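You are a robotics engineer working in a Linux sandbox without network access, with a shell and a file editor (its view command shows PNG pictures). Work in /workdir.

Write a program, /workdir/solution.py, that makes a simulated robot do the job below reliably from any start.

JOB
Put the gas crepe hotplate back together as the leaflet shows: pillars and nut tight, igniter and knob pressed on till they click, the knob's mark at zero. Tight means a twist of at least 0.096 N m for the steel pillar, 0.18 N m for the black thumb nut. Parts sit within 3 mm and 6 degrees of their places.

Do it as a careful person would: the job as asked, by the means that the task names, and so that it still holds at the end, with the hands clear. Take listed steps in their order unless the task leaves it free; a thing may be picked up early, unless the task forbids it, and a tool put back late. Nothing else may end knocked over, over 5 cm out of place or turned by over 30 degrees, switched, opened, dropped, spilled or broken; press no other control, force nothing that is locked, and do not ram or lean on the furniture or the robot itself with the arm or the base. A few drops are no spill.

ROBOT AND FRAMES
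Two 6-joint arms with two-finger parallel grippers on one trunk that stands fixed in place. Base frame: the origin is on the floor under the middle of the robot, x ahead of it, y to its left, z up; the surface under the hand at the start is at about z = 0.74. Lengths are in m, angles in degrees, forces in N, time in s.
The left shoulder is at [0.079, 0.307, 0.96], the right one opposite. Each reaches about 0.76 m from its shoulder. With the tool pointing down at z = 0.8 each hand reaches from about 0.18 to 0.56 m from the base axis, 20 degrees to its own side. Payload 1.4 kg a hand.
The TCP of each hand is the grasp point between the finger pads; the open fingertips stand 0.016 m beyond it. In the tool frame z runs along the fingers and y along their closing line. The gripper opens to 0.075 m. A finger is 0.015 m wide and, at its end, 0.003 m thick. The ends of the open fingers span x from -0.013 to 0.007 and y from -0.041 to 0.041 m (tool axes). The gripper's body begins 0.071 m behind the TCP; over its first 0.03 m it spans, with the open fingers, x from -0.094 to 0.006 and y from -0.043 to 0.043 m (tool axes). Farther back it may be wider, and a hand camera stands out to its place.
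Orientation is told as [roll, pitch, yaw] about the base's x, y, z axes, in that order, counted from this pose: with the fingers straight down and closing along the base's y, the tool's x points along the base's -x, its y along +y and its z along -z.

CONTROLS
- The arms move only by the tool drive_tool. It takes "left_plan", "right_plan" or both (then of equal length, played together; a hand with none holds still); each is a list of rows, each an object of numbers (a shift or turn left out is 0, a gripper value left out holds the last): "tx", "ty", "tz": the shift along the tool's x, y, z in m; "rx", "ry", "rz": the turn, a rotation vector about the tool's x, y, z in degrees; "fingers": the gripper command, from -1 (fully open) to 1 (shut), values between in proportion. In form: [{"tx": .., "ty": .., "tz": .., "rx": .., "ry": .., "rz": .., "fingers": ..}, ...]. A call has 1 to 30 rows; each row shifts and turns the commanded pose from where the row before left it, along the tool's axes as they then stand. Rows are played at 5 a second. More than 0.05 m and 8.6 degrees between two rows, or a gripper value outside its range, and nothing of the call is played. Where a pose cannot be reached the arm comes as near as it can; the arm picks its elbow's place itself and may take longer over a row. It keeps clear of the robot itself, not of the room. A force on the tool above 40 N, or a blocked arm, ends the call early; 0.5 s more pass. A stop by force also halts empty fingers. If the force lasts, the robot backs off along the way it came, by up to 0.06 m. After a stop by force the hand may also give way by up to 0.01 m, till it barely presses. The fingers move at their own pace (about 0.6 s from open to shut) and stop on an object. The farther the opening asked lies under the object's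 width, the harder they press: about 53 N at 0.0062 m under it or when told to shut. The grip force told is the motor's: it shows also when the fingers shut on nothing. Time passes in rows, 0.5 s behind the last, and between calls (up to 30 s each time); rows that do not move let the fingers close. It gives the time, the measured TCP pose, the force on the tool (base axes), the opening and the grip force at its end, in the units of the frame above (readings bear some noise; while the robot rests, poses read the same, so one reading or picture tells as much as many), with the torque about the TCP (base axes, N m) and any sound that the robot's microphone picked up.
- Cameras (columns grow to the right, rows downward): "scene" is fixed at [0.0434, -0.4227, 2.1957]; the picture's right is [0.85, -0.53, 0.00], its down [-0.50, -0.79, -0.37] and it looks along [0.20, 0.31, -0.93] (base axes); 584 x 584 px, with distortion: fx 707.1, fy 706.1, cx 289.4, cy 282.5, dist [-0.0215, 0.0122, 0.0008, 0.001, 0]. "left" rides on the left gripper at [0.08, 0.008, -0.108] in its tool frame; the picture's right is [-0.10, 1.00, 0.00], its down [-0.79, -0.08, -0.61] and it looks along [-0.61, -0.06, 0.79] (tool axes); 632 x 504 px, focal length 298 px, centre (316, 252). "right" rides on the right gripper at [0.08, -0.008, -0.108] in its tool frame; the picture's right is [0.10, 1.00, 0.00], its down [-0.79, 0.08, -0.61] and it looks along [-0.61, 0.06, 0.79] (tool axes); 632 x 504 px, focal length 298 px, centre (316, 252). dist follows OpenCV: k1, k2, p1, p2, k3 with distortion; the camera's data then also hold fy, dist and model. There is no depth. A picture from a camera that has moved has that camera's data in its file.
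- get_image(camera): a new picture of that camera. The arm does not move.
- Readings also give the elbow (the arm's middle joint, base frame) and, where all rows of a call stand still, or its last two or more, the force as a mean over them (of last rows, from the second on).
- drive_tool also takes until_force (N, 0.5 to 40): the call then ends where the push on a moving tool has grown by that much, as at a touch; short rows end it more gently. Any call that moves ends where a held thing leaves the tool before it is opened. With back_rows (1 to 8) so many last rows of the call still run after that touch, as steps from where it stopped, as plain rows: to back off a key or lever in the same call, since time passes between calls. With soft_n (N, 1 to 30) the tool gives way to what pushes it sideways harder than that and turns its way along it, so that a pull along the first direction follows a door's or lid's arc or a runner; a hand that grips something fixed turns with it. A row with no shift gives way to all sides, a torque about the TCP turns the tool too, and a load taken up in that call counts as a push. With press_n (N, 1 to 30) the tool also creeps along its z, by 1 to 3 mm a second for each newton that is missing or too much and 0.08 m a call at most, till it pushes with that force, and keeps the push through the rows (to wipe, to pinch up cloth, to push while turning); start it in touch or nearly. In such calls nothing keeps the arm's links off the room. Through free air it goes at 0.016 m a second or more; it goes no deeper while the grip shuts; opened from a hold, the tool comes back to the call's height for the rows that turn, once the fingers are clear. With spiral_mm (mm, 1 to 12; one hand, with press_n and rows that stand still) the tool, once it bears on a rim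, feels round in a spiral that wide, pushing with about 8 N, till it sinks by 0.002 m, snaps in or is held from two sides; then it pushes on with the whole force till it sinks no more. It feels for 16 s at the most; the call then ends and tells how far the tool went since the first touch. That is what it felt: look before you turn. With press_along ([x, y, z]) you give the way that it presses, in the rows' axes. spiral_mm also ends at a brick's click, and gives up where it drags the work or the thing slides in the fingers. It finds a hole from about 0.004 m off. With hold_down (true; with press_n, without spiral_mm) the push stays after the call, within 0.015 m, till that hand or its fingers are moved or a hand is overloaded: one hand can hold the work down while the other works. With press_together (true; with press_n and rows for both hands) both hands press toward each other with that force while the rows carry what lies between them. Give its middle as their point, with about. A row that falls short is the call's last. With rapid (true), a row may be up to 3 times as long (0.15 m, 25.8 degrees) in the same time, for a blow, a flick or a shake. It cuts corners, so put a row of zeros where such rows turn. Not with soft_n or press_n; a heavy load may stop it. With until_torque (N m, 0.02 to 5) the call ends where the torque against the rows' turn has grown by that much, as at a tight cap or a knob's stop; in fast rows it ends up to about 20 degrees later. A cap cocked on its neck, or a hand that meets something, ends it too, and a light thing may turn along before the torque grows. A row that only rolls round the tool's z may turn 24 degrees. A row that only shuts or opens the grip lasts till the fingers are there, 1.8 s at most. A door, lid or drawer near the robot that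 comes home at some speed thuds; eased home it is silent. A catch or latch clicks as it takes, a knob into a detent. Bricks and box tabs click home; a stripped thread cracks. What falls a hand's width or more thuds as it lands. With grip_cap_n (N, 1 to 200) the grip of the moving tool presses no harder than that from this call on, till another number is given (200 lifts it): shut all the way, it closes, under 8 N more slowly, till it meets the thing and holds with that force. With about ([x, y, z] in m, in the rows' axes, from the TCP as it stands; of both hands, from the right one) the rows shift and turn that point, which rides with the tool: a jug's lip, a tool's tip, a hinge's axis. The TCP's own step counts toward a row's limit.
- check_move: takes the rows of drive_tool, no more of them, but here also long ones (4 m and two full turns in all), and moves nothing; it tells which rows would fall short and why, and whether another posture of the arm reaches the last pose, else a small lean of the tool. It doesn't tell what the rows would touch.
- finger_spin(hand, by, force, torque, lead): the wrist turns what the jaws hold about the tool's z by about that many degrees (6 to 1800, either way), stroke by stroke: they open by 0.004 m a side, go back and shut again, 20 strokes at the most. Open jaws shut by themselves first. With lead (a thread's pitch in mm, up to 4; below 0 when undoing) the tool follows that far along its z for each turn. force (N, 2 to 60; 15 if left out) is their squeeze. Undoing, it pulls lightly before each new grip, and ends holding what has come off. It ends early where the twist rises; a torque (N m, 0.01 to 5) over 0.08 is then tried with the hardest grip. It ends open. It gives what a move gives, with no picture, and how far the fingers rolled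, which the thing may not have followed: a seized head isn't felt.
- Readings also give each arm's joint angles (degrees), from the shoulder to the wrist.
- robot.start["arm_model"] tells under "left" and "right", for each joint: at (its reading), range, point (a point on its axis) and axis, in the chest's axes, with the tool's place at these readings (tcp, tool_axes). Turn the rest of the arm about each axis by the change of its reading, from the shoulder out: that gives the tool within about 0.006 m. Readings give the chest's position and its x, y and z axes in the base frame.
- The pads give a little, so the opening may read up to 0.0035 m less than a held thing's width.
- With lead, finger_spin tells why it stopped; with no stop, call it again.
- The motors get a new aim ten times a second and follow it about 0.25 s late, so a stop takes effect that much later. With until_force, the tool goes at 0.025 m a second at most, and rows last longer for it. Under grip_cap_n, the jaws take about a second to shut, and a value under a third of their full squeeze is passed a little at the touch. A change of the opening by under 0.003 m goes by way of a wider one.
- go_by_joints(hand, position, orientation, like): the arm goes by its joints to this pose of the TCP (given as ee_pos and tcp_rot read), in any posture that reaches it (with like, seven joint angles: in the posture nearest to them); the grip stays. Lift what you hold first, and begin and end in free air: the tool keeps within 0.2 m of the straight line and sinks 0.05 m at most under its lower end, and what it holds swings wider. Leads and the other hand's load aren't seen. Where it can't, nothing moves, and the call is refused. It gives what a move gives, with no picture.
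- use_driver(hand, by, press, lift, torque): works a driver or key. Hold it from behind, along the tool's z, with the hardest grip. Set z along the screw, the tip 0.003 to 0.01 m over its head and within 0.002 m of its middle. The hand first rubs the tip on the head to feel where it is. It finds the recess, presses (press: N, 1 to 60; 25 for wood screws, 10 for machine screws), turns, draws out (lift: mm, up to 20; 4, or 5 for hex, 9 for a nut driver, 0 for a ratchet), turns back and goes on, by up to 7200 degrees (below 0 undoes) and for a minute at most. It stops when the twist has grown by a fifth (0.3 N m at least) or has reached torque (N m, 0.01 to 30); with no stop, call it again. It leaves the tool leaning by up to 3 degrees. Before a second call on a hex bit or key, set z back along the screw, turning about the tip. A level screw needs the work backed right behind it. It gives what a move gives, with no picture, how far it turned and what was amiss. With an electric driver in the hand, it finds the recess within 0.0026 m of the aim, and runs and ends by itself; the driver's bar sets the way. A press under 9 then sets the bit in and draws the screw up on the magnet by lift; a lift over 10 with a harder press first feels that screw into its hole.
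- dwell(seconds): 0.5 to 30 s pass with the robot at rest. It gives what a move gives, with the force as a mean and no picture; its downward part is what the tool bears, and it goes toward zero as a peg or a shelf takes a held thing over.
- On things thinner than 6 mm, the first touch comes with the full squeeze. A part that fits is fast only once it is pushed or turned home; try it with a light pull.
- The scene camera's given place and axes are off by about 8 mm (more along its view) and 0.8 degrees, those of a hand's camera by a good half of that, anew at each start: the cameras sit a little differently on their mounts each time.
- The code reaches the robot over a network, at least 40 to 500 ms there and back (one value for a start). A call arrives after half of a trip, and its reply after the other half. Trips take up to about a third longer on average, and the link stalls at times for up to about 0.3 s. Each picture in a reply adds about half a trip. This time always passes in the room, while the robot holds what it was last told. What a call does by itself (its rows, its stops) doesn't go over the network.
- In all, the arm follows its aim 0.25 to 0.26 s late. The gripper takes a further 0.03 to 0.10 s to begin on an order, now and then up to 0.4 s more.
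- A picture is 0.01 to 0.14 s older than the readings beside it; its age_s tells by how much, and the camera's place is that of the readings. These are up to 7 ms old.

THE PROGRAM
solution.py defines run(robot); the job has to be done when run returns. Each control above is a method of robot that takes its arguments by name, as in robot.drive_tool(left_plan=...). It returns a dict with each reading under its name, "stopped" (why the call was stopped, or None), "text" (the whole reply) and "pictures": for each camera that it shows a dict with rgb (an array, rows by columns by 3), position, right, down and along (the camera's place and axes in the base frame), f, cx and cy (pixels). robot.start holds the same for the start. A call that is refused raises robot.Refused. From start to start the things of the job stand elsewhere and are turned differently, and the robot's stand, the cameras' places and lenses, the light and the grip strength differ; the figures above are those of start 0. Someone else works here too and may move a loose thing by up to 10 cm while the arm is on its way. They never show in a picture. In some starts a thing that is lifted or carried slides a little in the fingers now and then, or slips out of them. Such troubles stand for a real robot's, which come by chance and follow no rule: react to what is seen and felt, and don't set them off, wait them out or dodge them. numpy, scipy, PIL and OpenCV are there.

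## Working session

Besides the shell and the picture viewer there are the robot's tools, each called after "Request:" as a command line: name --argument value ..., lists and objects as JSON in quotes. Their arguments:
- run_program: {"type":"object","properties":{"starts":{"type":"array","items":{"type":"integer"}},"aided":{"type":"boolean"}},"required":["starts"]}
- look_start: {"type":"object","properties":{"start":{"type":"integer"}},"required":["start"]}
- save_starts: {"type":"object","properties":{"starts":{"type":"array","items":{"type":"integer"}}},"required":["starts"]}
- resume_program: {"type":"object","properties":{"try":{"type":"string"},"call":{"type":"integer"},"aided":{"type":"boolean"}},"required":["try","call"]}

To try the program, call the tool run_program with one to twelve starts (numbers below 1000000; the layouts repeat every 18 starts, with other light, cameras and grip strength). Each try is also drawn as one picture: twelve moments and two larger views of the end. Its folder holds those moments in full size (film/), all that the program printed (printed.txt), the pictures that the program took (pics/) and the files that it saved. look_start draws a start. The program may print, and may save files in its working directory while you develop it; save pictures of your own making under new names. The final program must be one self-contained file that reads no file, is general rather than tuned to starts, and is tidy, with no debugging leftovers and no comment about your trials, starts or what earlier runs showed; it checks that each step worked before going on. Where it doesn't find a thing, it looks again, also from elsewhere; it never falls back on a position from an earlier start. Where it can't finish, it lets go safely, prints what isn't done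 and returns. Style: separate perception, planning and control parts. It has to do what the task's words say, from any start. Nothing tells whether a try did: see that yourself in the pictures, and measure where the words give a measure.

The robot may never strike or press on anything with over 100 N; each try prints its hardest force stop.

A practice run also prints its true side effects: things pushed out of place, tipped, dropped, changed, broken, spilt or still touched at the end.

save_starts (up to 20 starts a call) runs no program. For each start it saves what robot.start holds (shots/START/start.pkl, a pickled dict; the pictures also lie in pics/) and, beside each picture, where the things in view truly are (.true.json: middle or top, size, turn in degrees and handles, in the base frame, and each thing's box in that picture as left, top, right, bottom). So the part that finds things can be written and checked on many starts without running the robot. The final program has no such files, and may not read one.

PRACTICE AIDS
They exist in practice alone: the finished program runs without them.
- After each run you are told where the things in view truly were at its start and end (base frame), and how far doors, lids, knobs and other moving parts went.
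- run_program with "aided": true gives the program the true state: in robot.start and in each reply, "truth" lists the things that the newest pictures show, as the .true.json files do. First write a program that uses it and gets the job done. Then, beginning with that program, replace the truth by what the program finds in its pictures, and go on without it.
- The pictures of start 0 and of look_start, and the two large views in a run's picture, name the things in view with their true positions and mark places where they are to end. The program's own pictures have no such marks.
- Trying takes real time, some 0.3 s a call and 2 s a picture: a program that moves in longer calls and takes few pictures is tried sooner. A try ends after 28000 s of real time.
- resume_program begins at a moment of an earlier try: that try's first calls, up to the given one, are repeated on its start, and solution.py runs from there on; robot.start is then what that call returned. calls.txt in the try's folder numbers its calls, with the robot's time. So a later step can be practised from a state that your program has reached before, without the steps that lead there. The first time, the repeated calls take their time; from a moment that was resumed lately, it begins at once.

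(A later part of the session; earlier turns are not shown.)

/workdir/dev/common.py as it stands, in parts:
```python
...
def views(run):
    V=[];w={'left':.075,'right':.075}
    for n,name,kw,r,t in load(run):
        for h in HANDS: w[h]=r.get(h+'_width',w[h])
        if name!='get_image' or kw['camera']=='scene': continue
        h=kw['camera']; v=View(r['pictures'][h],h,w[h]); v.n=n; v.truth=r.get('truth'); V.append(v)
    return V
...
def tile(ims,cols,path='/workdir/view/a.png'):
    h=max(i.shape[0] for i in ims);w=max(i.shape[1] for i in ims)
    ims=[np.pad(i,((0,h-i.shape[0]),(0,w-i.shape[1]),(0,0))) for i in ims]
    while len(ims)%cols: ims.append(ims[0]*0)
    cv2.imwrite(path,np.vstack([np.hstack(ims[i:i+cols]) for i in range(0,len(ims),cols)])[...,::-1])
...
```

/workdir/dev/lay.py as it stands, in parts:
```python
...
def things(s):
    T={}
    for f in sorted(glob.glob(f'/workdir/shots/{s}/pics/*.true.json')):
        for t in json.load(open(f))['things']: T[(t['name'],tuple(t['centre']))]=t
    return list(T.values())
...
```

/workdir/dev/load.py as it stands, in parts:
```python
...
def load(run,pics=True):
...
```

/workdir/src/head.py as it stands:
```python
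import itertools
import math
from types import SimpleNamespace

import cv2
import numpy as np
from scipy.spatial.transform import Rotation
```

```bash
cd /workdir; cat dev/rec.py dev/exlib.py dev/build.py dev/common.py dev/load.py dev/lay.py
```

```text
import pickle, time as _time, os
class Rec:
    """development wrapper: logs every call and reply; can replay the calls of an earlier try first"""
    def __init__(s,robot,replay=None,upto=0):
        s._r=robot; s.start=robot.start; s.Refused=robot.Refused; s._f=open('log.pkl','wb'); s.n=0; s.old=[]; s.upto=upto
        if replay:
            with open(replay,'rb') as f:
                while True:
                    try: e=pickle.load(f)
                    except Exception: break
                    if e[1]!='note' and e[0]<=upto: s.old.append(e)
            for e in s.old:
                for c in e[3]['pictures'].values(): c['rgb']=cv2.imdecode(c['rgb'],1)
            s.start=s.old[0][3]
        s._put('start',{},s.start)
    def _put(s,name,kw,r):
        r=dict(r); r.pop('arm_model',None)
        r['pictures']={c:{**p,'rgb':cv2.imencode('.png',p['rgb'])[1]} for c,p in r.get('pictures',{}).items()}
        pickle.dump((s.n,name,kw,r,_time.time()),s._f); s._f.flush()
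    def note(s,**kw): s._put('note',kw,{})
    def __getattr__(s,name):
        f=getattr(s._r,name)
        def g(**kw):
            s.n+=1
            if s.n<=s.upto:
                e=s.old[s.n]; assert e[1]==name,(s.n,e[1],name)
                s._put(name,e[2],e[3])
                if 'refused' in e[3]: raise s.Refused(e[3]['refused'])
                return e[3]
            try: r=f(**kw)
            except s.Refused as e: s._put(name,kw,{'refused':str(e)}); raise
            s._put(name,kw,r); return r
        return g
np.set_printoptions(precision=2,suppress=True,linewidth=170)
def look_pose(h,pt,dist,lean,dyaw,zmin=.88,ang=20):
    az=heading(pt-arm_base(h)); R=tool_axes(az+dyaw,lean)
    d=R@[-math.sin(math.radians(ang)),0,math.cos(math.radians(ang))]
    p=pt-d*dist-R@[.08,0,-.108]
    if p[2]<zmin: p=p-d*(zmin-p[2])/-d[2]
    P=Pose(p,R); q=inverse(h,P)
    return P if joint_margin(q)>4 else None
def calibrate(robot,hands=HANDS):
    C=Calibration(); A={h:Arm(robot,h,C) for h in HANDS}
    T=robot.start['truth']; b=np.array([t['centre'] for t in T if t['name']=='hotplate body'][0])+[.02,0,-.01]
    first=True
    for h in hands:
        a=A[h]; s=SIDE[h]; V=[]; home=a.pose
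        for dist,lean,dyaw,off in ((.3,10,0,-.03),(.26,15,40,-.03),(.26,15,-40,-.03),(.24,35,0,-.02),(.22,5,-s*60,-.03),(.22,35,s*35,0),(.26,35,-s*30,-.03),(.3,30,s*15,-.03)):
            P=look_pose(h,b+[off,0,0],dist,lean,dyaw)
            if P is None or len(V)>=5: continue
            a.move(P); a.play([{}]); V.append(a.picture())
        C.learn_mount(V)
        if first: C.put_body(Pose(find_red_box(V[0],C.table)+[.145,0,0]),15,6); first=False
        for v in V:
            C.place_view(v); ok=C.sight_body(v); C.solve(True)
            if not ok: print('no fit')
        print(h,len(V),C.arm_state(h),C.body.p*1000,C.body.yaw)
        if h!=hands[-1]: a.move(Pose([.28,s*.36,.96],tool_axes(0)))
    return C,A
def show(a,tag=''):
    r=a.reply; P=a.calibration.body.inv()@a.pose
    print(getattr(a.robot,'n',0),tag,'p',P.p*1000,'yaw %.1f tilt %.1f'%(wrap(P.yaw-180),180-P.tilt),'F',a.force,'M',r[a.hand+'_moment'],'w %.1f g %.1f'%(a.opening*1000,r[a.hand+'_gripper_force']),r['stopped'],
          {k:v for k,v in r.items() if not k.startswith(('left','right','chest','pictures','text','truth','time_s','stopped'))})
def truth_of(robot,C,name,near=None,T=None):
    T=T or robot.start['truth']; T0=robot.start['truth']
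    L=[t for t in T if t['name']==name]
    return L[0] if near is None else min(L,key=lambda t:length(np.array(t['centre'][:2])-near[:2]))
def restore(path,hands=('left',),count=5):
    """calibration from the first pictures of an earlier log"""
    V={h:[] for h in HANDS}
    with open(path,'rb') as f:
        while True:
            try: n,name,kw,r,t=pickle.load(f)
            except Exception: break
            if name=='get_image':
                h=kw['camera']; p=r['pictures'][h]; p['rgb']=cv2.imdecode(p['rgb'],1); V[h].append(View(p,h,.075))
    C=Calibration(); first=True
    for h in hands:
        C.learn_mount(V[h][:count])
        if first: C.put_body(Pose(find_red_box(V[h][0],C.table)+[.145,0,0]),15,6); first=False
        for v in V[h][:count]: C.place_view(v); C.sight_body(v); C.solve(True)
    return C
def near(a,name,p=None):
    p=a.pose.p if p is None else p
    t=min([t for t in a.reply['truth'] if name in t['name']],key=lambda t:length(np.array(t['centre'])-p),default=None)
    return t and (t['centre'],t['tilt'],t['yaw'])
import sys,glob
parts=['/workdir/src/head.py']+sorted(glob.glob('/workdir/src/[a-y]_*.py'))+['/workdir/dev/'+a for a in sys.argv[1:]]
open('/workdir/solution.py','w').write('\n\n'.join(open(p).read().strip('\n')+'\n' for p in parts))
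import sys,glob
for _f in ['head.py']+sorted(x.split('/')[-1] for x in glob.glob('/workdir/src/[a-y]_*.py')):
    exec(compile(open('/workdir/src/'+_f).read(),'/workdir/src/'+_f,'exec'))
from load import load
np.set_printoptions(precision=4,suppress=True,linewidth=170)
def views(run):
    V=[];w={'left':.075,'right':.075}
    for n,name,kw,r,t in load(run):
        for h in HANDS: w[h]=r.get(h+'_width',w[h])
        if name!='get_image' or kw['camera']=='scene': continue
        h=kw['camera']; v=View(r['pictures'][h],h,w[h]); v.n=n; v.truth=r.get('truth'); V.append(v)
    return V
def draw(v,items,s=2,box=None):
    im=cv2.resize(v.rgb.astype(np.uint8),None,fx=s,fy=s,interpolation=cv2.INTER_CUBIC)
    for uv,col in items:
        for u in np.reshape(uv,(-1,2)):
            if np.abs(u).max()<3000: cv2.circle(im,tuple(np.rint(((u+.5)*s-.5)*8).astype(int)),8,col,-1,cv2.LINE_AA,3)
    if box is not None: im=im[int(box[1]*s):int(box[3]*s),int(box[0]*s):int(box[2]*s)]
    return im
def tile(ims,cols,path='/workdir/view/a.png'):
    h=max(i.shape[0] for i in ims);w=max(i.shape[1] for i in ims)
    ims=[np.pad(i,((0,h-i.shape[0]),(0,w-i.shape[1]),(0,0))) for i in ims]
    while len(ims)%cols: ims.append(ims[0]*0)
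    cv2.imwrite(path,np.vstack([np.hstack(ims[i:i+cols]) for i in range(0,len(ims),cols)])[...,::-1])
def ortho_img(v,pose,x0,x1,y0,y1,z,res=.00025):
    """top view: rows = +x downward, cols = +y"""
    X,Y=np.meshgrid(np.arange(x0,x1,res),np.arange(y0,y1,res),indexing='ij')
    return v.sample(v.project(pose.apply(np.stack([X,Y,0*X+z],-1))),v.rgb).astype(np.uint8)
def plot(curves,xr,yr,size=200):
    im=np.full((size,size,3),255,np.uint8); f=lambda x,y:np.c_[(np.array(x)-xr[0])/(xr[1]-xr[0])*size,(yr[1]-np.array(y))/(yr[1]-yr[0])*size].astype(np.int32)
    cv2.rectangle(im,(0,0),(size-1,size-1),(0,0,0))
    for x,y,c in curves: cv2.polylines(im,[f(x,y)],False,c,1,cv2.LINE_AA)
    return im
def calibrated(run,hands=('left',),count=5):
    V=views(run); C=Calibration(); first=True
    for h in hands:
        W=[v for v in V if v.hand==h][:count]; C.learn_mount(W)
        if first: C.put_body(Pose(find_red_box(W[0],C.table)+[.145,0,0]),15,6); first=False
        for v in W: C.place_view(v); C.sight_body(v); C.solve(True)
    return C
import pickle,cv2,glob,numpy as np
def load(run,pics=True):
    p=sorted(glob.glob(f'/workdir/runs/{run}/log.pkl') or glob.glob(f'/workdir/runs/{run}*/log.pkl'))[0]; out=[]
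    with open(p,'rb') as f:
        while True:
            try: n,name,kw,r,t=pickle.load(f)
            except Exception: break
            if pics:
                for c in r['pictures'].values(): c['rgb']=cv2.imdecode(c['rgb'],1)
            out.append((n,name,kw,r,t))
    return out
import json,glob,numpy as np
def things(s):
    T={}
    for f in sorted(glob.glob(f'/workdir/shots/{s}/pics/*.true.json')):
        for t in json.load(open(f))['things']: T[(t['name'],tuple(t['centre']))]=t
    return list(T.values())
if __name__=='__main__':
  for s in range(18):
    T=things(s); o=[]
    for n,k in (('hotplate body','B'),('baking plate','PL'),('blue drip shield','SH'),('copper sleeve','SL'),('star burner','BU'),('black thumb nut','N'),('white igniter','I'),('steel pillar','P'),('brass flame cap','c')):
        L=[t for t in T if t['name']==n]
        o.append(k+' '+' '.join('(%d,%d%s%s)'%(t['centre'][0]*1000,t['centre'][1]*1000,',z%d'%(t['foot_top_z'][0]*1000) if t['foot_top_z'][0]>.7415 else '',',T%d'%t['tilt'] if t['tilt']>2 else '') for t in L))
    print(s,' '.join(o), [t['name'] for t in T if t['name'] not in ('hotplate body','baking plate','blue drip shield','copper sleeve','star burner','black thumb nut','white igniter','steel pillar','brass flame cap')])
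```

```bash
cd /workdir; python3 dev/lay.py; cat dev/exA.py dev/exB.py dev/exC.py; ls runs; ls runs/005_start0; python3 -c "
import sys; sys.path.insert(0,'dev')
from lay import *
for t in things(0): print(t)
"
```

```text
0 B (408,67) PL (479,351) SH (512,-169) SL (634,-5) BU (448,-400) N (581,-318) I (242,283) P (257,546) (315,428,T90) (227,395,z752) c (327,-124) (380,-264) (258,-313) (378,-134) (244,-243) (274,-131) []
1 B (425,175) PL (486,461) SH (490,-70) SL (684,-225) BU (386,-280) N (699,31) I (337,483) P (289,638) (217,522) (257,505,z752) c (228,61) (357,21) (335,-163) (207,5) (336,-80) (295,-27) []
2 B (642,11) PL (658,275) SH (706,-220) SL (490,-307) BU (547,-491) N (713,-386) I (486,245,z752) P (596,432) (493,357) (481,289,z752) c (496,-186) (576,-229) (429,-293) (438,-39) (498,-245) (556,-281) []
3 B (525,25) PL (580,352) SH (602,-200) SL (751,-57) BU (407,-415) N (740,-237) I (314,269,T90) P (361,482) (416,388) (310,365) c (373,-128) (428,-174) (331,-79) (326,13) (370,-272) (533,-368) []
4 B (475,-25) PL (514,295) SH (545,-260) SL (642,-504) BU (393,-474) N (607,-405) I (321,175) P (320,436) (319,337,z752) (274,304) c (394,-348) (263,42) (375,-197) (755,-173) (684,-74) (331,-272) []
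5 B (385,135) PL (415,465) SH (472,-145) SL (258,-132) BU (300,-245) N (451,-293) I (190,339) P (163,553) (181,476) (264,452) c (317,-52) (231,-70) (587,-26) (627,-280) ['gas knob', 'peg board']
6 B (443,188) PL (474,492) SH (482,-44) SL (597,-216) BU (286,-230) N (693,-38) I (292,468,z752) P (225,583) (286,555,z752) (211,502) c (218,135) (228,27) (309,-72) (639,28) (433,-276) (427,-220) []
7 B (425,75) PL (478,351) SH (419,-191) SL (449,-358) BU (317,-372) N (678,-140) I (226,294,T90) P (401,528) (292,488) (264,346,z752) c (271,-93) (225,43) (305,-216) (643,-268) (556,-103) (616,100) []
8 B (570,17) PL (609,314) SH (755,-221) SL (605,-274) BU (489,-384) N (465,-150) I (405,254,z752) P (416,481,T90) (407,371,z752) (465,324,T78) c (392,-148) (440,-259) (615,-192) (677,-432) (511,-245) (412,-203) []
9 B (475,-25) PL (538,240) SH (642,-286) SL (563,-424) BU (402,-435) N (648,-542) I (279,264) P (371,366) (413,278,T76) (337,245,z752) c (287,-208) (467,-289) (365,-272) (519,-234) (268,-69) (437,-214) []
10 B (480,49) PL (505,335) SH (535,-179) SL (675,-260) BU (343,-444) N (384,-305) I (291,181) P (267,410) (322,385,z752) (267,344) c (341,-138) (318,-257) (411,-212) (653,-132) (520,-439) (712,-370) []
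11 B (442,67) PL (470,343) SH (589,-176) SL (394,-133) BU (357,-338) N (718,-163) I (302,250) P (215,452) (292,419,z752) (278,377,z752) c (251,-97) (466,-122) (321,-101) (385,-193) (554,-343) (287,-219) []
12 B (441,178) PL (436,492) SH (642,-205) SL (437,3) BU (303,-180) N (480,-273) I (284,429,z752) P (329,646) (211,561) (270,492,z752) c (342,-10) (235,195) (242,-72) (294,18) (309,-78) (714,65) []
13 B (532,-88) PL (581,198) SH (610,-331) SL (466,-254) BU (680,-549) N (780,-160) I (410,127) P (429,381) (356,247,z752) (400,205) c (327,-43) (341,-309) (419,-321) (417,-498) (494,-351) (311,-116) []
14 B (471,81) PL (536,350) SH (729,-154) SL (624,-315) BU (427,-391) N (518,-206) I (363,346,z752) P (361,564) (286,392,T90) c (309,-143) (543,-99) (382,-146) (694,17) (459,-75) (354,-229) ['gas knob']
15 B (536,20) PL (564,344) SH (589,-219) SL (790,-133) BU (514,-426) N (766,-206) I (323,286,T90) P (350,525) (408,412,z752) (326,321) c (363,-154) (391,-289) (415,-164) (334,-42) (347,-217) (349,-361) []
16 B (537,176) PL (579,497) SH (768,-165) SL (792,-288) BU (522,-324) N (680,-41) I (313,378) P (414,577) (362,559,z752) (415,449) c (444,17) (362,-23) (567,-124) (421,-193) (550,-68) (384,-115) []
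17 B (533,-83) PL (573,198) SH (631,-343) SL (726,-510) BU (439,-519) N  I (309,196) P (353,408) (367,324,z752) (353,290) c (415,-272) (347,-344) (325,-135) (512,-288) (456,-315) (431,-380) ['gas knob']
def run(robot):
    print(os.getcwd(), os.path.exists('/workdir/runs/005_start0/log.pkl'), os.cpu_count())
    robot=Rec(robot)
    C,A=calibrate(robot,('left',)); a=A['left']
    t=truth_of(robot,C,'steel pillar',np.array([.257,.546]))
    p=np.array(t['centre']); p[2]=C.table+.056
    R=tool_axes(heading(p-arm_base('left')))
    G=Pose(p,R)
    a.move(G.raised(.12),opening=.045); a.move(G.raised(.05)); print('miss',G.raised(.05).minus(a.pose))
    for k in range(4): a.move(G.raised(.05)); print('miss',G.raised(.05).minus(a.pose))
    v=a.picture(); 
    a.move(*a.line(G))
    for k in range(3): print('miss',G.minus(a.pose)); a.move(G)
    a.picture()
    a.set_fingers(0,grip_cap_n=25); show(a,'grip')
    a.picture()
    a.move(*a.line(G.raised(.1))); a.picture()
    S=C.body.apply(bearing(120)*STUD_CIRCLE+UP*.04)
    R=tool_axes(heading(S-arm_base('left')))
    G=Pose(S+UP*.056,R)
    a.move(G.raised(.07)); a.move(*a.line(G.raised(.02))); a.settle(G.raised(.02)); show(a,'above')
    v=a.picture(); print(C.sight_body(v)); C.solve(True)
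    S=C.body.apply(bearing(120)*STUD_CIRCLE+UP*.04); G=Pose(S+UP*.056,R)
    a.settle(G.raised(.014)); show(a,'above'); a.picture()
    a.play([{}]*6,press_n=3); show(a,'pressed'); a.picture()
    a.play([{}]*3,press_n=6,spiral_mm=3); show(a,'spiral'); print(a.reply['text'][:300]); a.picture()
    for k in range(4):
        a.absorb(robot.finger_spin(hand='left',by=720,force=15,torque=.12,lead=1.0)); show(a,'spin'); print(a.reply['text'][:400]); a.picture()
        if a.reply['stopped']: break
    a.set_fingers(.04); a.move(*a.line(a.pose.raised(.06))); a.picture()
def run(robot):
    C=restore('/workdir/runs/006_start0/log.pkl')
    robot=Rec(robot); a=Arm(robot,'left',C)
    def tell(tag,name):
        r=a.reply
        print(robot.n,tag,near(a,name),'p',a.pose.minus(G),'F',a.force,r['left_moment'],'w%.1f g%.0f'%(a.opening*1000,r['left_gripper_force']),r['stopped'] or '',r.get('heard',''))
    a.move(Pose([.45,.47,.9],tool_axes(0,20)),opening=.024); a.picture(); a.play([{}])
    for x,depth,slant,lean in ((.021,.031,11,25),(.021,.031,4,25),(-.022,.031,11,5),(.021,.031,11,45)):
        c,_,yaw=near(a,'plate')
        PL=Pose([c[0]+.002,c[1]+.0045,C.table],rot_z(yaw+89.3))
        Hd=PL@Pose([0,.1216,.0415],rot_x(-11)); R=tool_axes(0,lean); tip=np.array([x,0,-depth])
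        G=Hd@Pose([0,0,-.015],rot_x(11-slant))@Pose(tip+[0,0,.015]-R@[-.002,0,.0165],R)
        print('---',x,depth,slant,lean)
        a.settle(G.shifted(-G.R[:,2]*.05)); a.settle(G); a.picture()
        a.set_fingers(0,grip_cap_n=200); tell('grip','plate'); a.picture()
        com=a.pose.inv().apply(PL.p)
        for w in (3.5,7):
            a.load=(UP*w,com); a.move(G.raised(.001*w),shift=.003,turn=.7,rest=1); tell('take','plate')
        for z in (.02,.05,.02,.05):
            a.move(G.raised(z),shift=.005,rest=1); tell('lift','plate')
        a.picture()
        a.move(G.raised(.003),shift=.005); a.load=None; a.move(G,shift=.003,turn=.7); tell('down','plate'); a.set_fingers(.024); a.move(G.shifted(-G.R[:,2]*.06))
def run(robot):
    robot=Rec(robot); C=Calibration(); h='left' if robot.start['truth'][0]['centre'][1]<.1 else 'right'
    a=Arm(robot,h,C); s=SIDE[h]
    P0=Pose([.46,s*.14,.9],tool_axes(-s*20,10)); q0=inverse(h,P0)
    r=robot.go_by_joints(hand=h,position=list(P0.p),orientation=[0,-10,-s*20]); a.absorb(r)
    aim=[P0]
    def go(qs,**kw):
        rows=[]
        for q in qs:
            P=forward(h,q); st=aim[0].inv()@P; aim[0]=P
            rows.append(dict(zip(("tx","ty","tz","rx","ry","rz"),map(float,np.r_[st.p,vec_of(st.R)]))))
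        a.play(rows,**kw); robot.note(qa=qs[-1],q=a.q,miss=a.pose.minus(aim[0]),tag=tag)
    sg=np.array([1,1,-1,1,1,1.])
    tag='tri'
    for x in np.r_[np.arange(.2,1.3,.2),np.arange(1,-1.3,-.2),np.arange(-1,1.3,.2)]: go([q0+sg*x])
    rng=np.random.default_rng(0)
    for name,amps in (('none',[0,0]),('d12',np.linspace(.9,.15,12)),('d20',np.linspace(.9,.15,20)),('d8',np.linspace(.8,.2,8)),('dd',np.repeat(np.linspace(.8,.15,12),2))):
        for k in range(6):
            q=q0+rng.normal(size=6)*1.5; tag=name
            sign=(-1.)**np.arange(len(amps)) if name!='dd' else (-1.)**(np.arange(len(amps))//2)
            go([q]+[q+sg*m*x for m,x in zip(amps,sign)]+[q])
    for k in range(2):
        for name,amp in (('desc',0),('descd',.35)):
            tag='pre'; go([q0]+[q0+sg*m*(-1)**i for i,m in enumerate(np.linspace(.9,.15,12))]+[q0]); tag=name
            for z in range(5):
                go([inverse(h,P0.raised(-.003*z-.00075*(i+1)))+sg*amp*(-1)**i for i in range(4)]+[inverse(h,P0.raised(-.003*z-.003))])
002_start1
003_start0
004_start0
005_start0
005_start7
006_start0
007_start0
008_start0
008_start1
008_start3
008_start5
009_start0
010_start0
011_start0
012_start0
013_start0
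calls.txt
film
film.png
log.pkl
pics
printed.txt
solution.py
{'name': 'hotplate body', 'centre': [0.408, 0.067, 0.787], 'size': [0.232, 0.32, 0.094], 'yaw': -92.0, 'tilt': 0, 'foot_top_z': [0.74, 0.834], 'box': [238, 207, 372, 317]}
{'name': 'blue drip shield', 'centre': [0.512, -0.169, 0.749], 'size': [0.16, 0.156, 0.018], 'yaw': -88.0, 'tilt': 0, 'foot_top_z': [0.74, 0.758], 'box': [401, 312, 447, 368]}
{'name': 'copper sleeve', 'centre': [0.634, -0.005, 0.75], 'size': [0.025, 0.024, 0.02], 'yaw': 78.0, 'tilt': 0, 'foot_top_z': [0.74, 0.76], 'box': [405, 239, 417, 253]}
{'name': 'star burner', 'centre': [0.448, -0.4, 0.751], 'size': [0.142, 0.126, 0.021], 'yaw': -59.0, 'tilt': 0, 'foot_top_z': [0.74, 0.761], 'box': [416, 405, 482, 476]}
{'name': 'brass flame cap', 'centre': [0.327, -0.124, 0.748], 'size': [0.026, 0.026, 0.017], 'yaw': -176.0, 'tilt': 0, 'foot_top_z': [0.74, 0.757], 'box': [319, 352, 330, 364]}
{'name': 'brass flame cap', 'centre': [0.38, -0.264, 0.748], 'size': [0.026, 0.026, 0.017], 'yaw': -52.0, 'tilt': 0, 'foot_top_z': [0.74, 0.757], 'box': [376, 395, 390, 409]}
{'name': 'brass flame cap', 'centre': [0.258, -0.313, 0.748], 'size': [0.026, 0.026, 0.017], 'yaw': -155.0, 'tilt': 0, 'foot_top_z': [0.74, 0.757], 'box': [340, 446, 354, 459]}
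{'name': 'brass flame cap', 'centre': [0.378, -0.134, 0.748], 'size': [0.026, 0.026, 0.017], 'yaw': 66.0, 'tilt': 0, 'foot_top_z': [0.74, 0.757]}
{'name': 'brass flame cap', 'centre': [0.244, -0.243, 0.748], 'size': [0.026, 0.026, 0.017], 'yaw': -178.0, 'tilt': 0, 'foot_top_z': [0.74, 0.757]}
{'name': 'brass flame cap', 'centre': [0.274, -0.131, 0.748], 'size': [0.026, 0.026, 0.017], 'yaw': 90.0, 'tilt': 0, 'foot_top_z': [0.74, 0.757], 'box': [299, 367, 312, 379]}
{'name': 'baking plate', 'centre': [0.479, 0.351, 0.762], 'size': [0.253, 0.24, 0.044], 'yaw': -86.0, 'tilt': 0, 'foot_top_z': [0.74, 0.784], 'box': [220, 114, 321, 207]}
{'name': 'steel pillar', 'centre': [0.257, 0.546, 0.774], 'size': [0.018, 0.018, 0.068], 'yaw': -48.0, 'tilt': 0, 'foot_top_z': [0.74, 0.808], 'box': [142, 127, 154, 148]}
{'name': 'steel pillar', 'centre': [0.315, 0.428, 0.749], 'size': [0.018, 0.018, 0.068], 'yaw': 110.0, 'tilt': 90, 'foot_top_z': [0.738, 0.76], 'box': [183, 157, 207, 182]}
{'name': 'steel pillar', 'centre': [0.227, 0.395, 0.786], 'size': [0.018, 0.018, 0.068], 'yaw': 112.0, 'tilt': 0, 'foot_top_z': [0.752, 0.82], 'box': [160, 178, 173, 199]}
{'name': 'white igniter', 'centre': [0.242, 0.283, 0.769], 'size': [0.016, 0.016, 0.059], 'yaw': -87.0, 'tilt': 0, 'foot_top_z': [0.74, 0.799], 'box': [192, 219, 202, 235]}
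{'name': 'black thumb nut', 'centre': [0.581, -0.318, 0.748], 'size': [0.028, 0.027, 0.016], 'yaw': -3.0, 'tilt': 0, 'foot_top_z': [0.74, 0.756], 'box': [469, 367, 483, 380]}
```

View /workdir/start0/pics/000_scene.png

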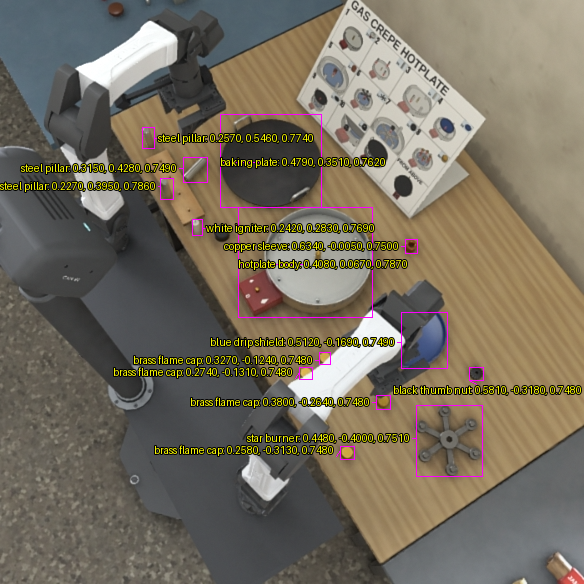

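```bash
cd /workdir/dev; cat > v1.py <<'E'
from common import *
V=views('005_start0')
print(len(V),[(v.n,v.hand) for v in V])
tile([cv2.resize(v.rgb.astype(np.uint8),None,fx=.6,fy=.6,interpolation=cv2.INTER_AREA) for v in V[-20:]],5)
E
python3 v1.py; cat ex3.py; ls ../runs/003_start0/pics
```

```text
29 [(3, 'left'), (6, 'left'), (9, 'left'), (12, 'left'), (15, 'left'), (18, 'left'), (21, 'left'), (24, 'left'), (27, 'left'), (30, 'left'), (34, 'left'), (37, 'left'), (40, 'left'), (43, 'left'), (47, 'right'), (50, 'right'), (53, 'right'), (56, 'right'), (59, 'right'), (62, 'right'), (66, 'right'), (69, 'right'), (72, 'right'), (75, 'right'), (78, 'right'), (81, 'right'), (83, 'right'), (85, 'right'), (87, 'right')]
def run(robot):
    robot=Rec(robot)
    T=robot.start['truth']
    def pos(n): return np.array([t['centre'] for t in T if t['name']==n][0])
    def look(h,pt,dist,pitch,dyaw,zmin=.87,ang=20,roll=0):
        s=SIDE[h]; az=np.degrees(np.arctan2(pt[1]-s*.3,pt[0]-.06))
        R=Rz(az+dyaw)@Ry(pitch)@Rx(roll)@R0
        a=np.radians(ang); d=R@[-np.sin(a),0,np.cos(a)]
        p=pt-d*dist-R@[.08,0,-.108]
        if p[2]<zmin: p=p-d*(zmin-p[2])/-d[2]
        if not ok(ik(h,p,R),2): print('no ik',h,pt,dist,pitch,dyaw); return
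        try: robot.go_by_joints(hand=h,position=list(p),orientation=list(to_rpy(R)))
        except robot.Refused as e: print('refused',h,pt,dist,pitch,dyaw); return
        robot.dwell(seconds=.5)
        robot.get_image(camera=h)
    b=pos('hotplate body')+[.02,0,-.01]
    for h in ('left','right'):
        s=SIDE[h]
        for dist,pitch,dyaw,off in ((.3,-10,0,-.03),(.26,-15,40,-.03),(.26,-15,-40,-.03),(.22,0,-s*75,-.03),(.22,0,s*70,-.03),(.24,-35,0,-.02),(.2,-15,-s*30,.04),(.2,5,0,-.12),(.22,-20,s*35,0)):
            look(h,b+[off,0,0],dist,pitch,dyaw)
        look(h,b+[-.15,0,0],.1,0,s*30,zmin=.83,ang=30)
        robot.go_by_joints(hand=h,position=[.3,s*.3,.93],orientation=[0,0,0])
        if h=='left':
            look(h,np.array([.27,.42,.76]),.22,0,0)
            look(h,np.array([.27,.36,.76]),.22,-20,50)
            look(h,pos('baking plate'),.3,-10,0)
            look(h,pos('baking plate'),.26,-30,-30)
            robot.go_by_joints(hand=h,position=[.3,s*.35,.95],orientation=[0,0,0])
        else:
            look(h,pos('blue drip shield'),.17,-10,0,zmin=.81)
            look(h,pos('blue drip shield'),.17,-40,0,zmin=.81)
            look(h,pos('black thumb nut'),.12,-30,0,zmin=.79,ang=28)
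            look(h,pos('star burner'),.15,0,0,zmin=.8)
            look(h,pos('star burner'),.15,-40,0,zmin=.8)
            robot.go_by_joints(hand=h,position=[.5,-.42,.85],orientation=[0,-20,0])
            for f in (-.5,0,.5,1):
                robot.drive_tool(right_plan=[{'fingers':f}]*2); robot.get_image(camera=h)
000_left.json
000_left.png
000_right.json
000_right.png
000_scene.json
000_scene.png
002_left.json
002_left.png
004_left.json
004_left.png
007_left.json
007_left.png
010_left.json
010_left.png
012_left.json
012_left.png
015_left.json
015_left.png
019_left.json
019_left.png
```

View /workdir/view/a.png

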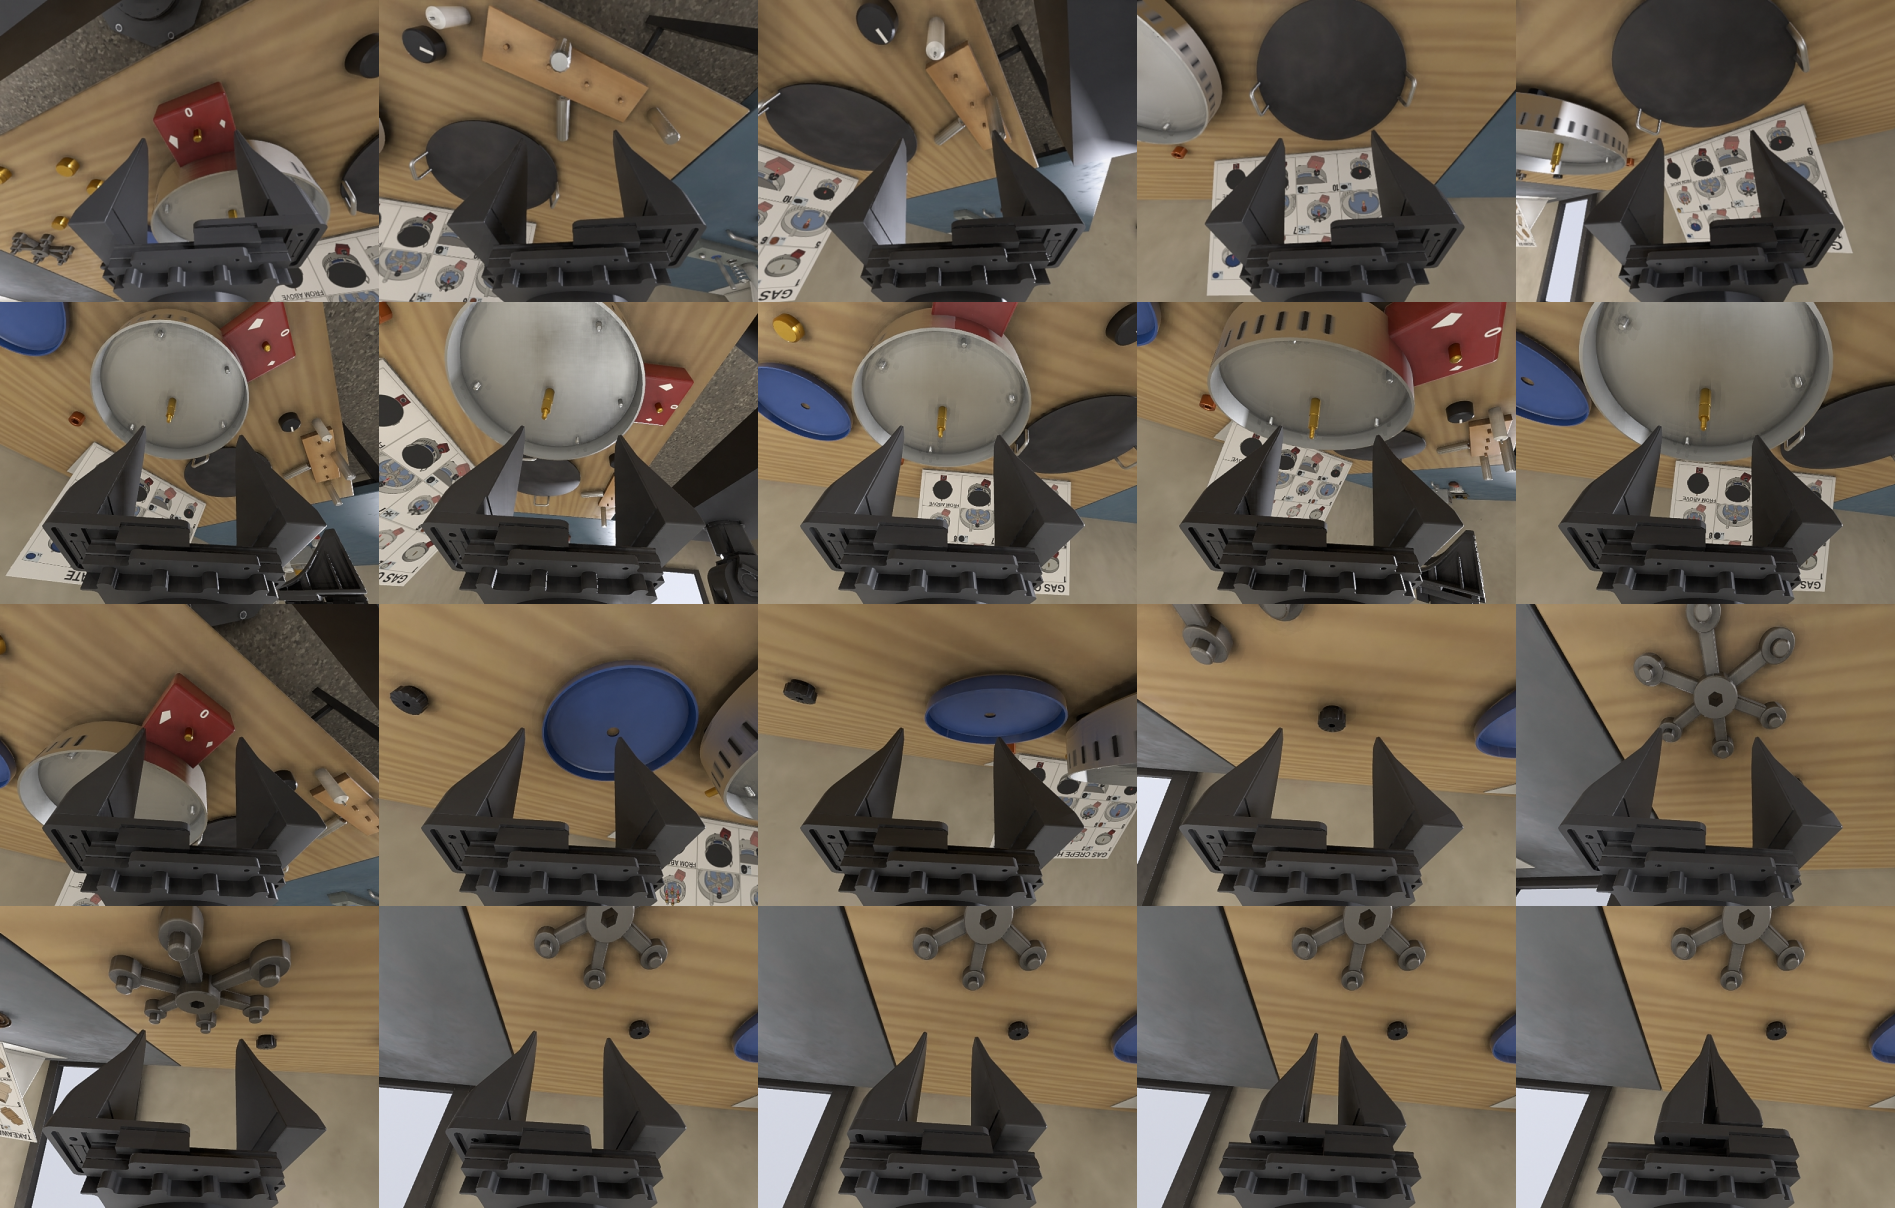

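```bash
cd /workdir/dev; cat > v2.py <<'E'
from common import *
ims=[]
for s in range(18):
    for h in ('left','right'):
        f=glob.glob(f'/workdir/shots/{s}/pics/*{h}.png')[0]
        ims.append(cv2.resize(cv2.imread(f)[:340,:,::-1],None,fx=.5,fy=.5,interpolation=cv2.INTER_AREA))
tile(ims,6)
E
python3 v2.py
```

```text
(no output)
```

View /workdir/view/a.png

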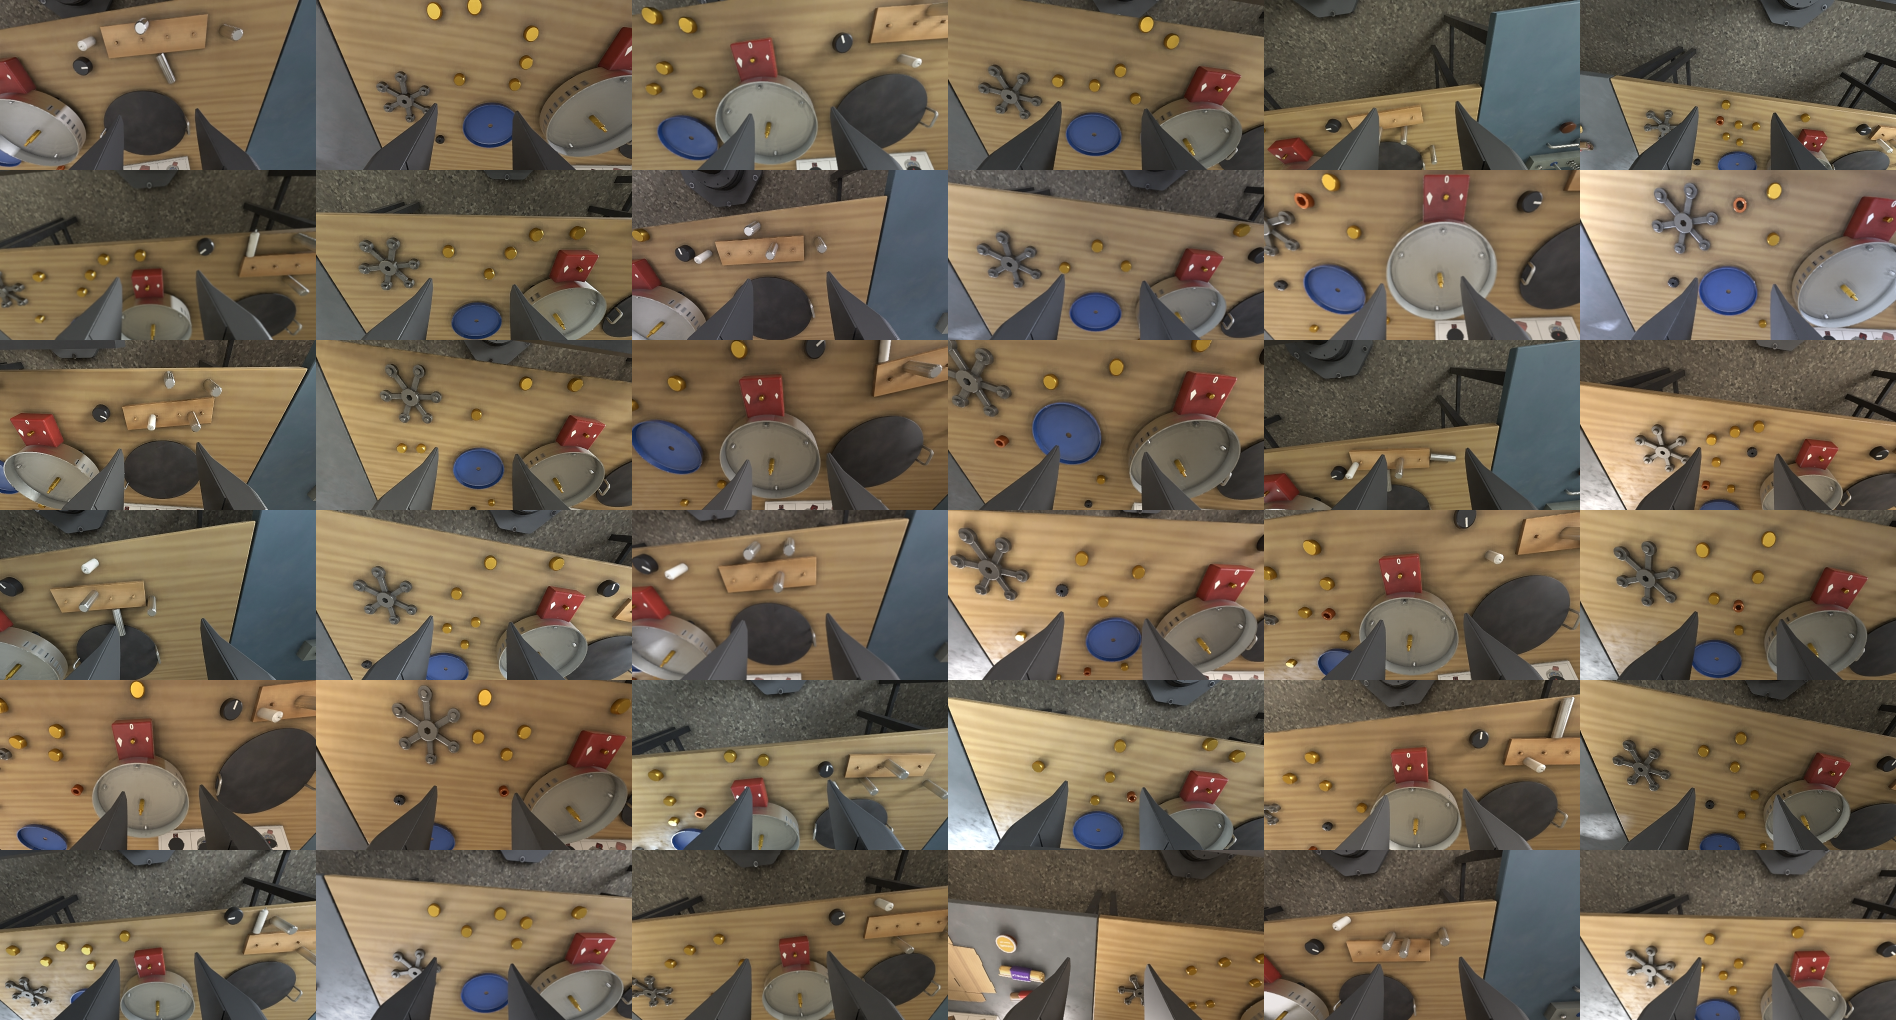

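Request:
save_starts --starts '[33,20]'

```text
shots/33: start.pkl, pics/000_scene.true.json, pics/000_right.true.json, pics/000_left.true.json
shots/20: start.pkl, pics/000_scene.true.json, pics/000_right.true.json, pics/000_left.true.json
```

```bash
cd /workdir/dev; python3 -c "
from lay import *
import pickle
for s in (15,33,2,20):
    T=things(s); print(s,[(t['name'][:8],t['centre'][:2]) for t in T if t['name'] in ('hotplate body','copper sleeve','black thumb nut')]); r=pickle.load(open(f'/workdir/shots/{s}/start.pkl','rb')); print(r['left_ee_pos'],r['right_ee_pos'])
"
cat > v3.py <<'E'
from common import *
V={v.n:v for v in views('005_start0')}
def crop(v,u,w,half,s): return cv2.resize(v.rgb[max(0,w-half):w+half,max(0,u-half):u+half].astype(np.uint8),None,fx=s,fy=s,interpolation=cv2.INTER_CUBIC)
tile([crop(V[75],330,150,150,2),crop(V[78],330,150,150,2),crop(V[66],400,180,150,2),crop(V[72],325,190,50,6),crop(V[66],50,150,50,6),crop(V[34],75,75,60,5)],3)
E
python3 v3.py
```

```text
15 [('hotplate', [0.536, 0.02]), ('copper s', [0.79, -0.133]), ('black th', [0.766, -0.206])]
[0.2639, 0.0612, 0.9974] [0.3506, -0.2774, 0.9776]
33 [('hotplate', [0.536, 0.02]), ('copper s', [0.79, -0.133]), ('black th', [0.766, -0.206])]
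[0.2666, 0.0498, 0.9774] [0.3045, -0.2515, 1.024]
2 [('hotplate', [0.642, 0.011]), ('copper s', [0.49, -0.307]), ('black th', [0.713, -0.386])]
[0.2966, 0.4077, 0.975] [0.2875, -0.2711, 1.0307]
20 [('hotplate', [0.642, 0.011]), ('copper s', [0.49, -0.307]), ('black th', [0.713, -0.386])]
[0.2974, 0.4082, 0.975] [0.2928, -0.2655, 0.9774]
```

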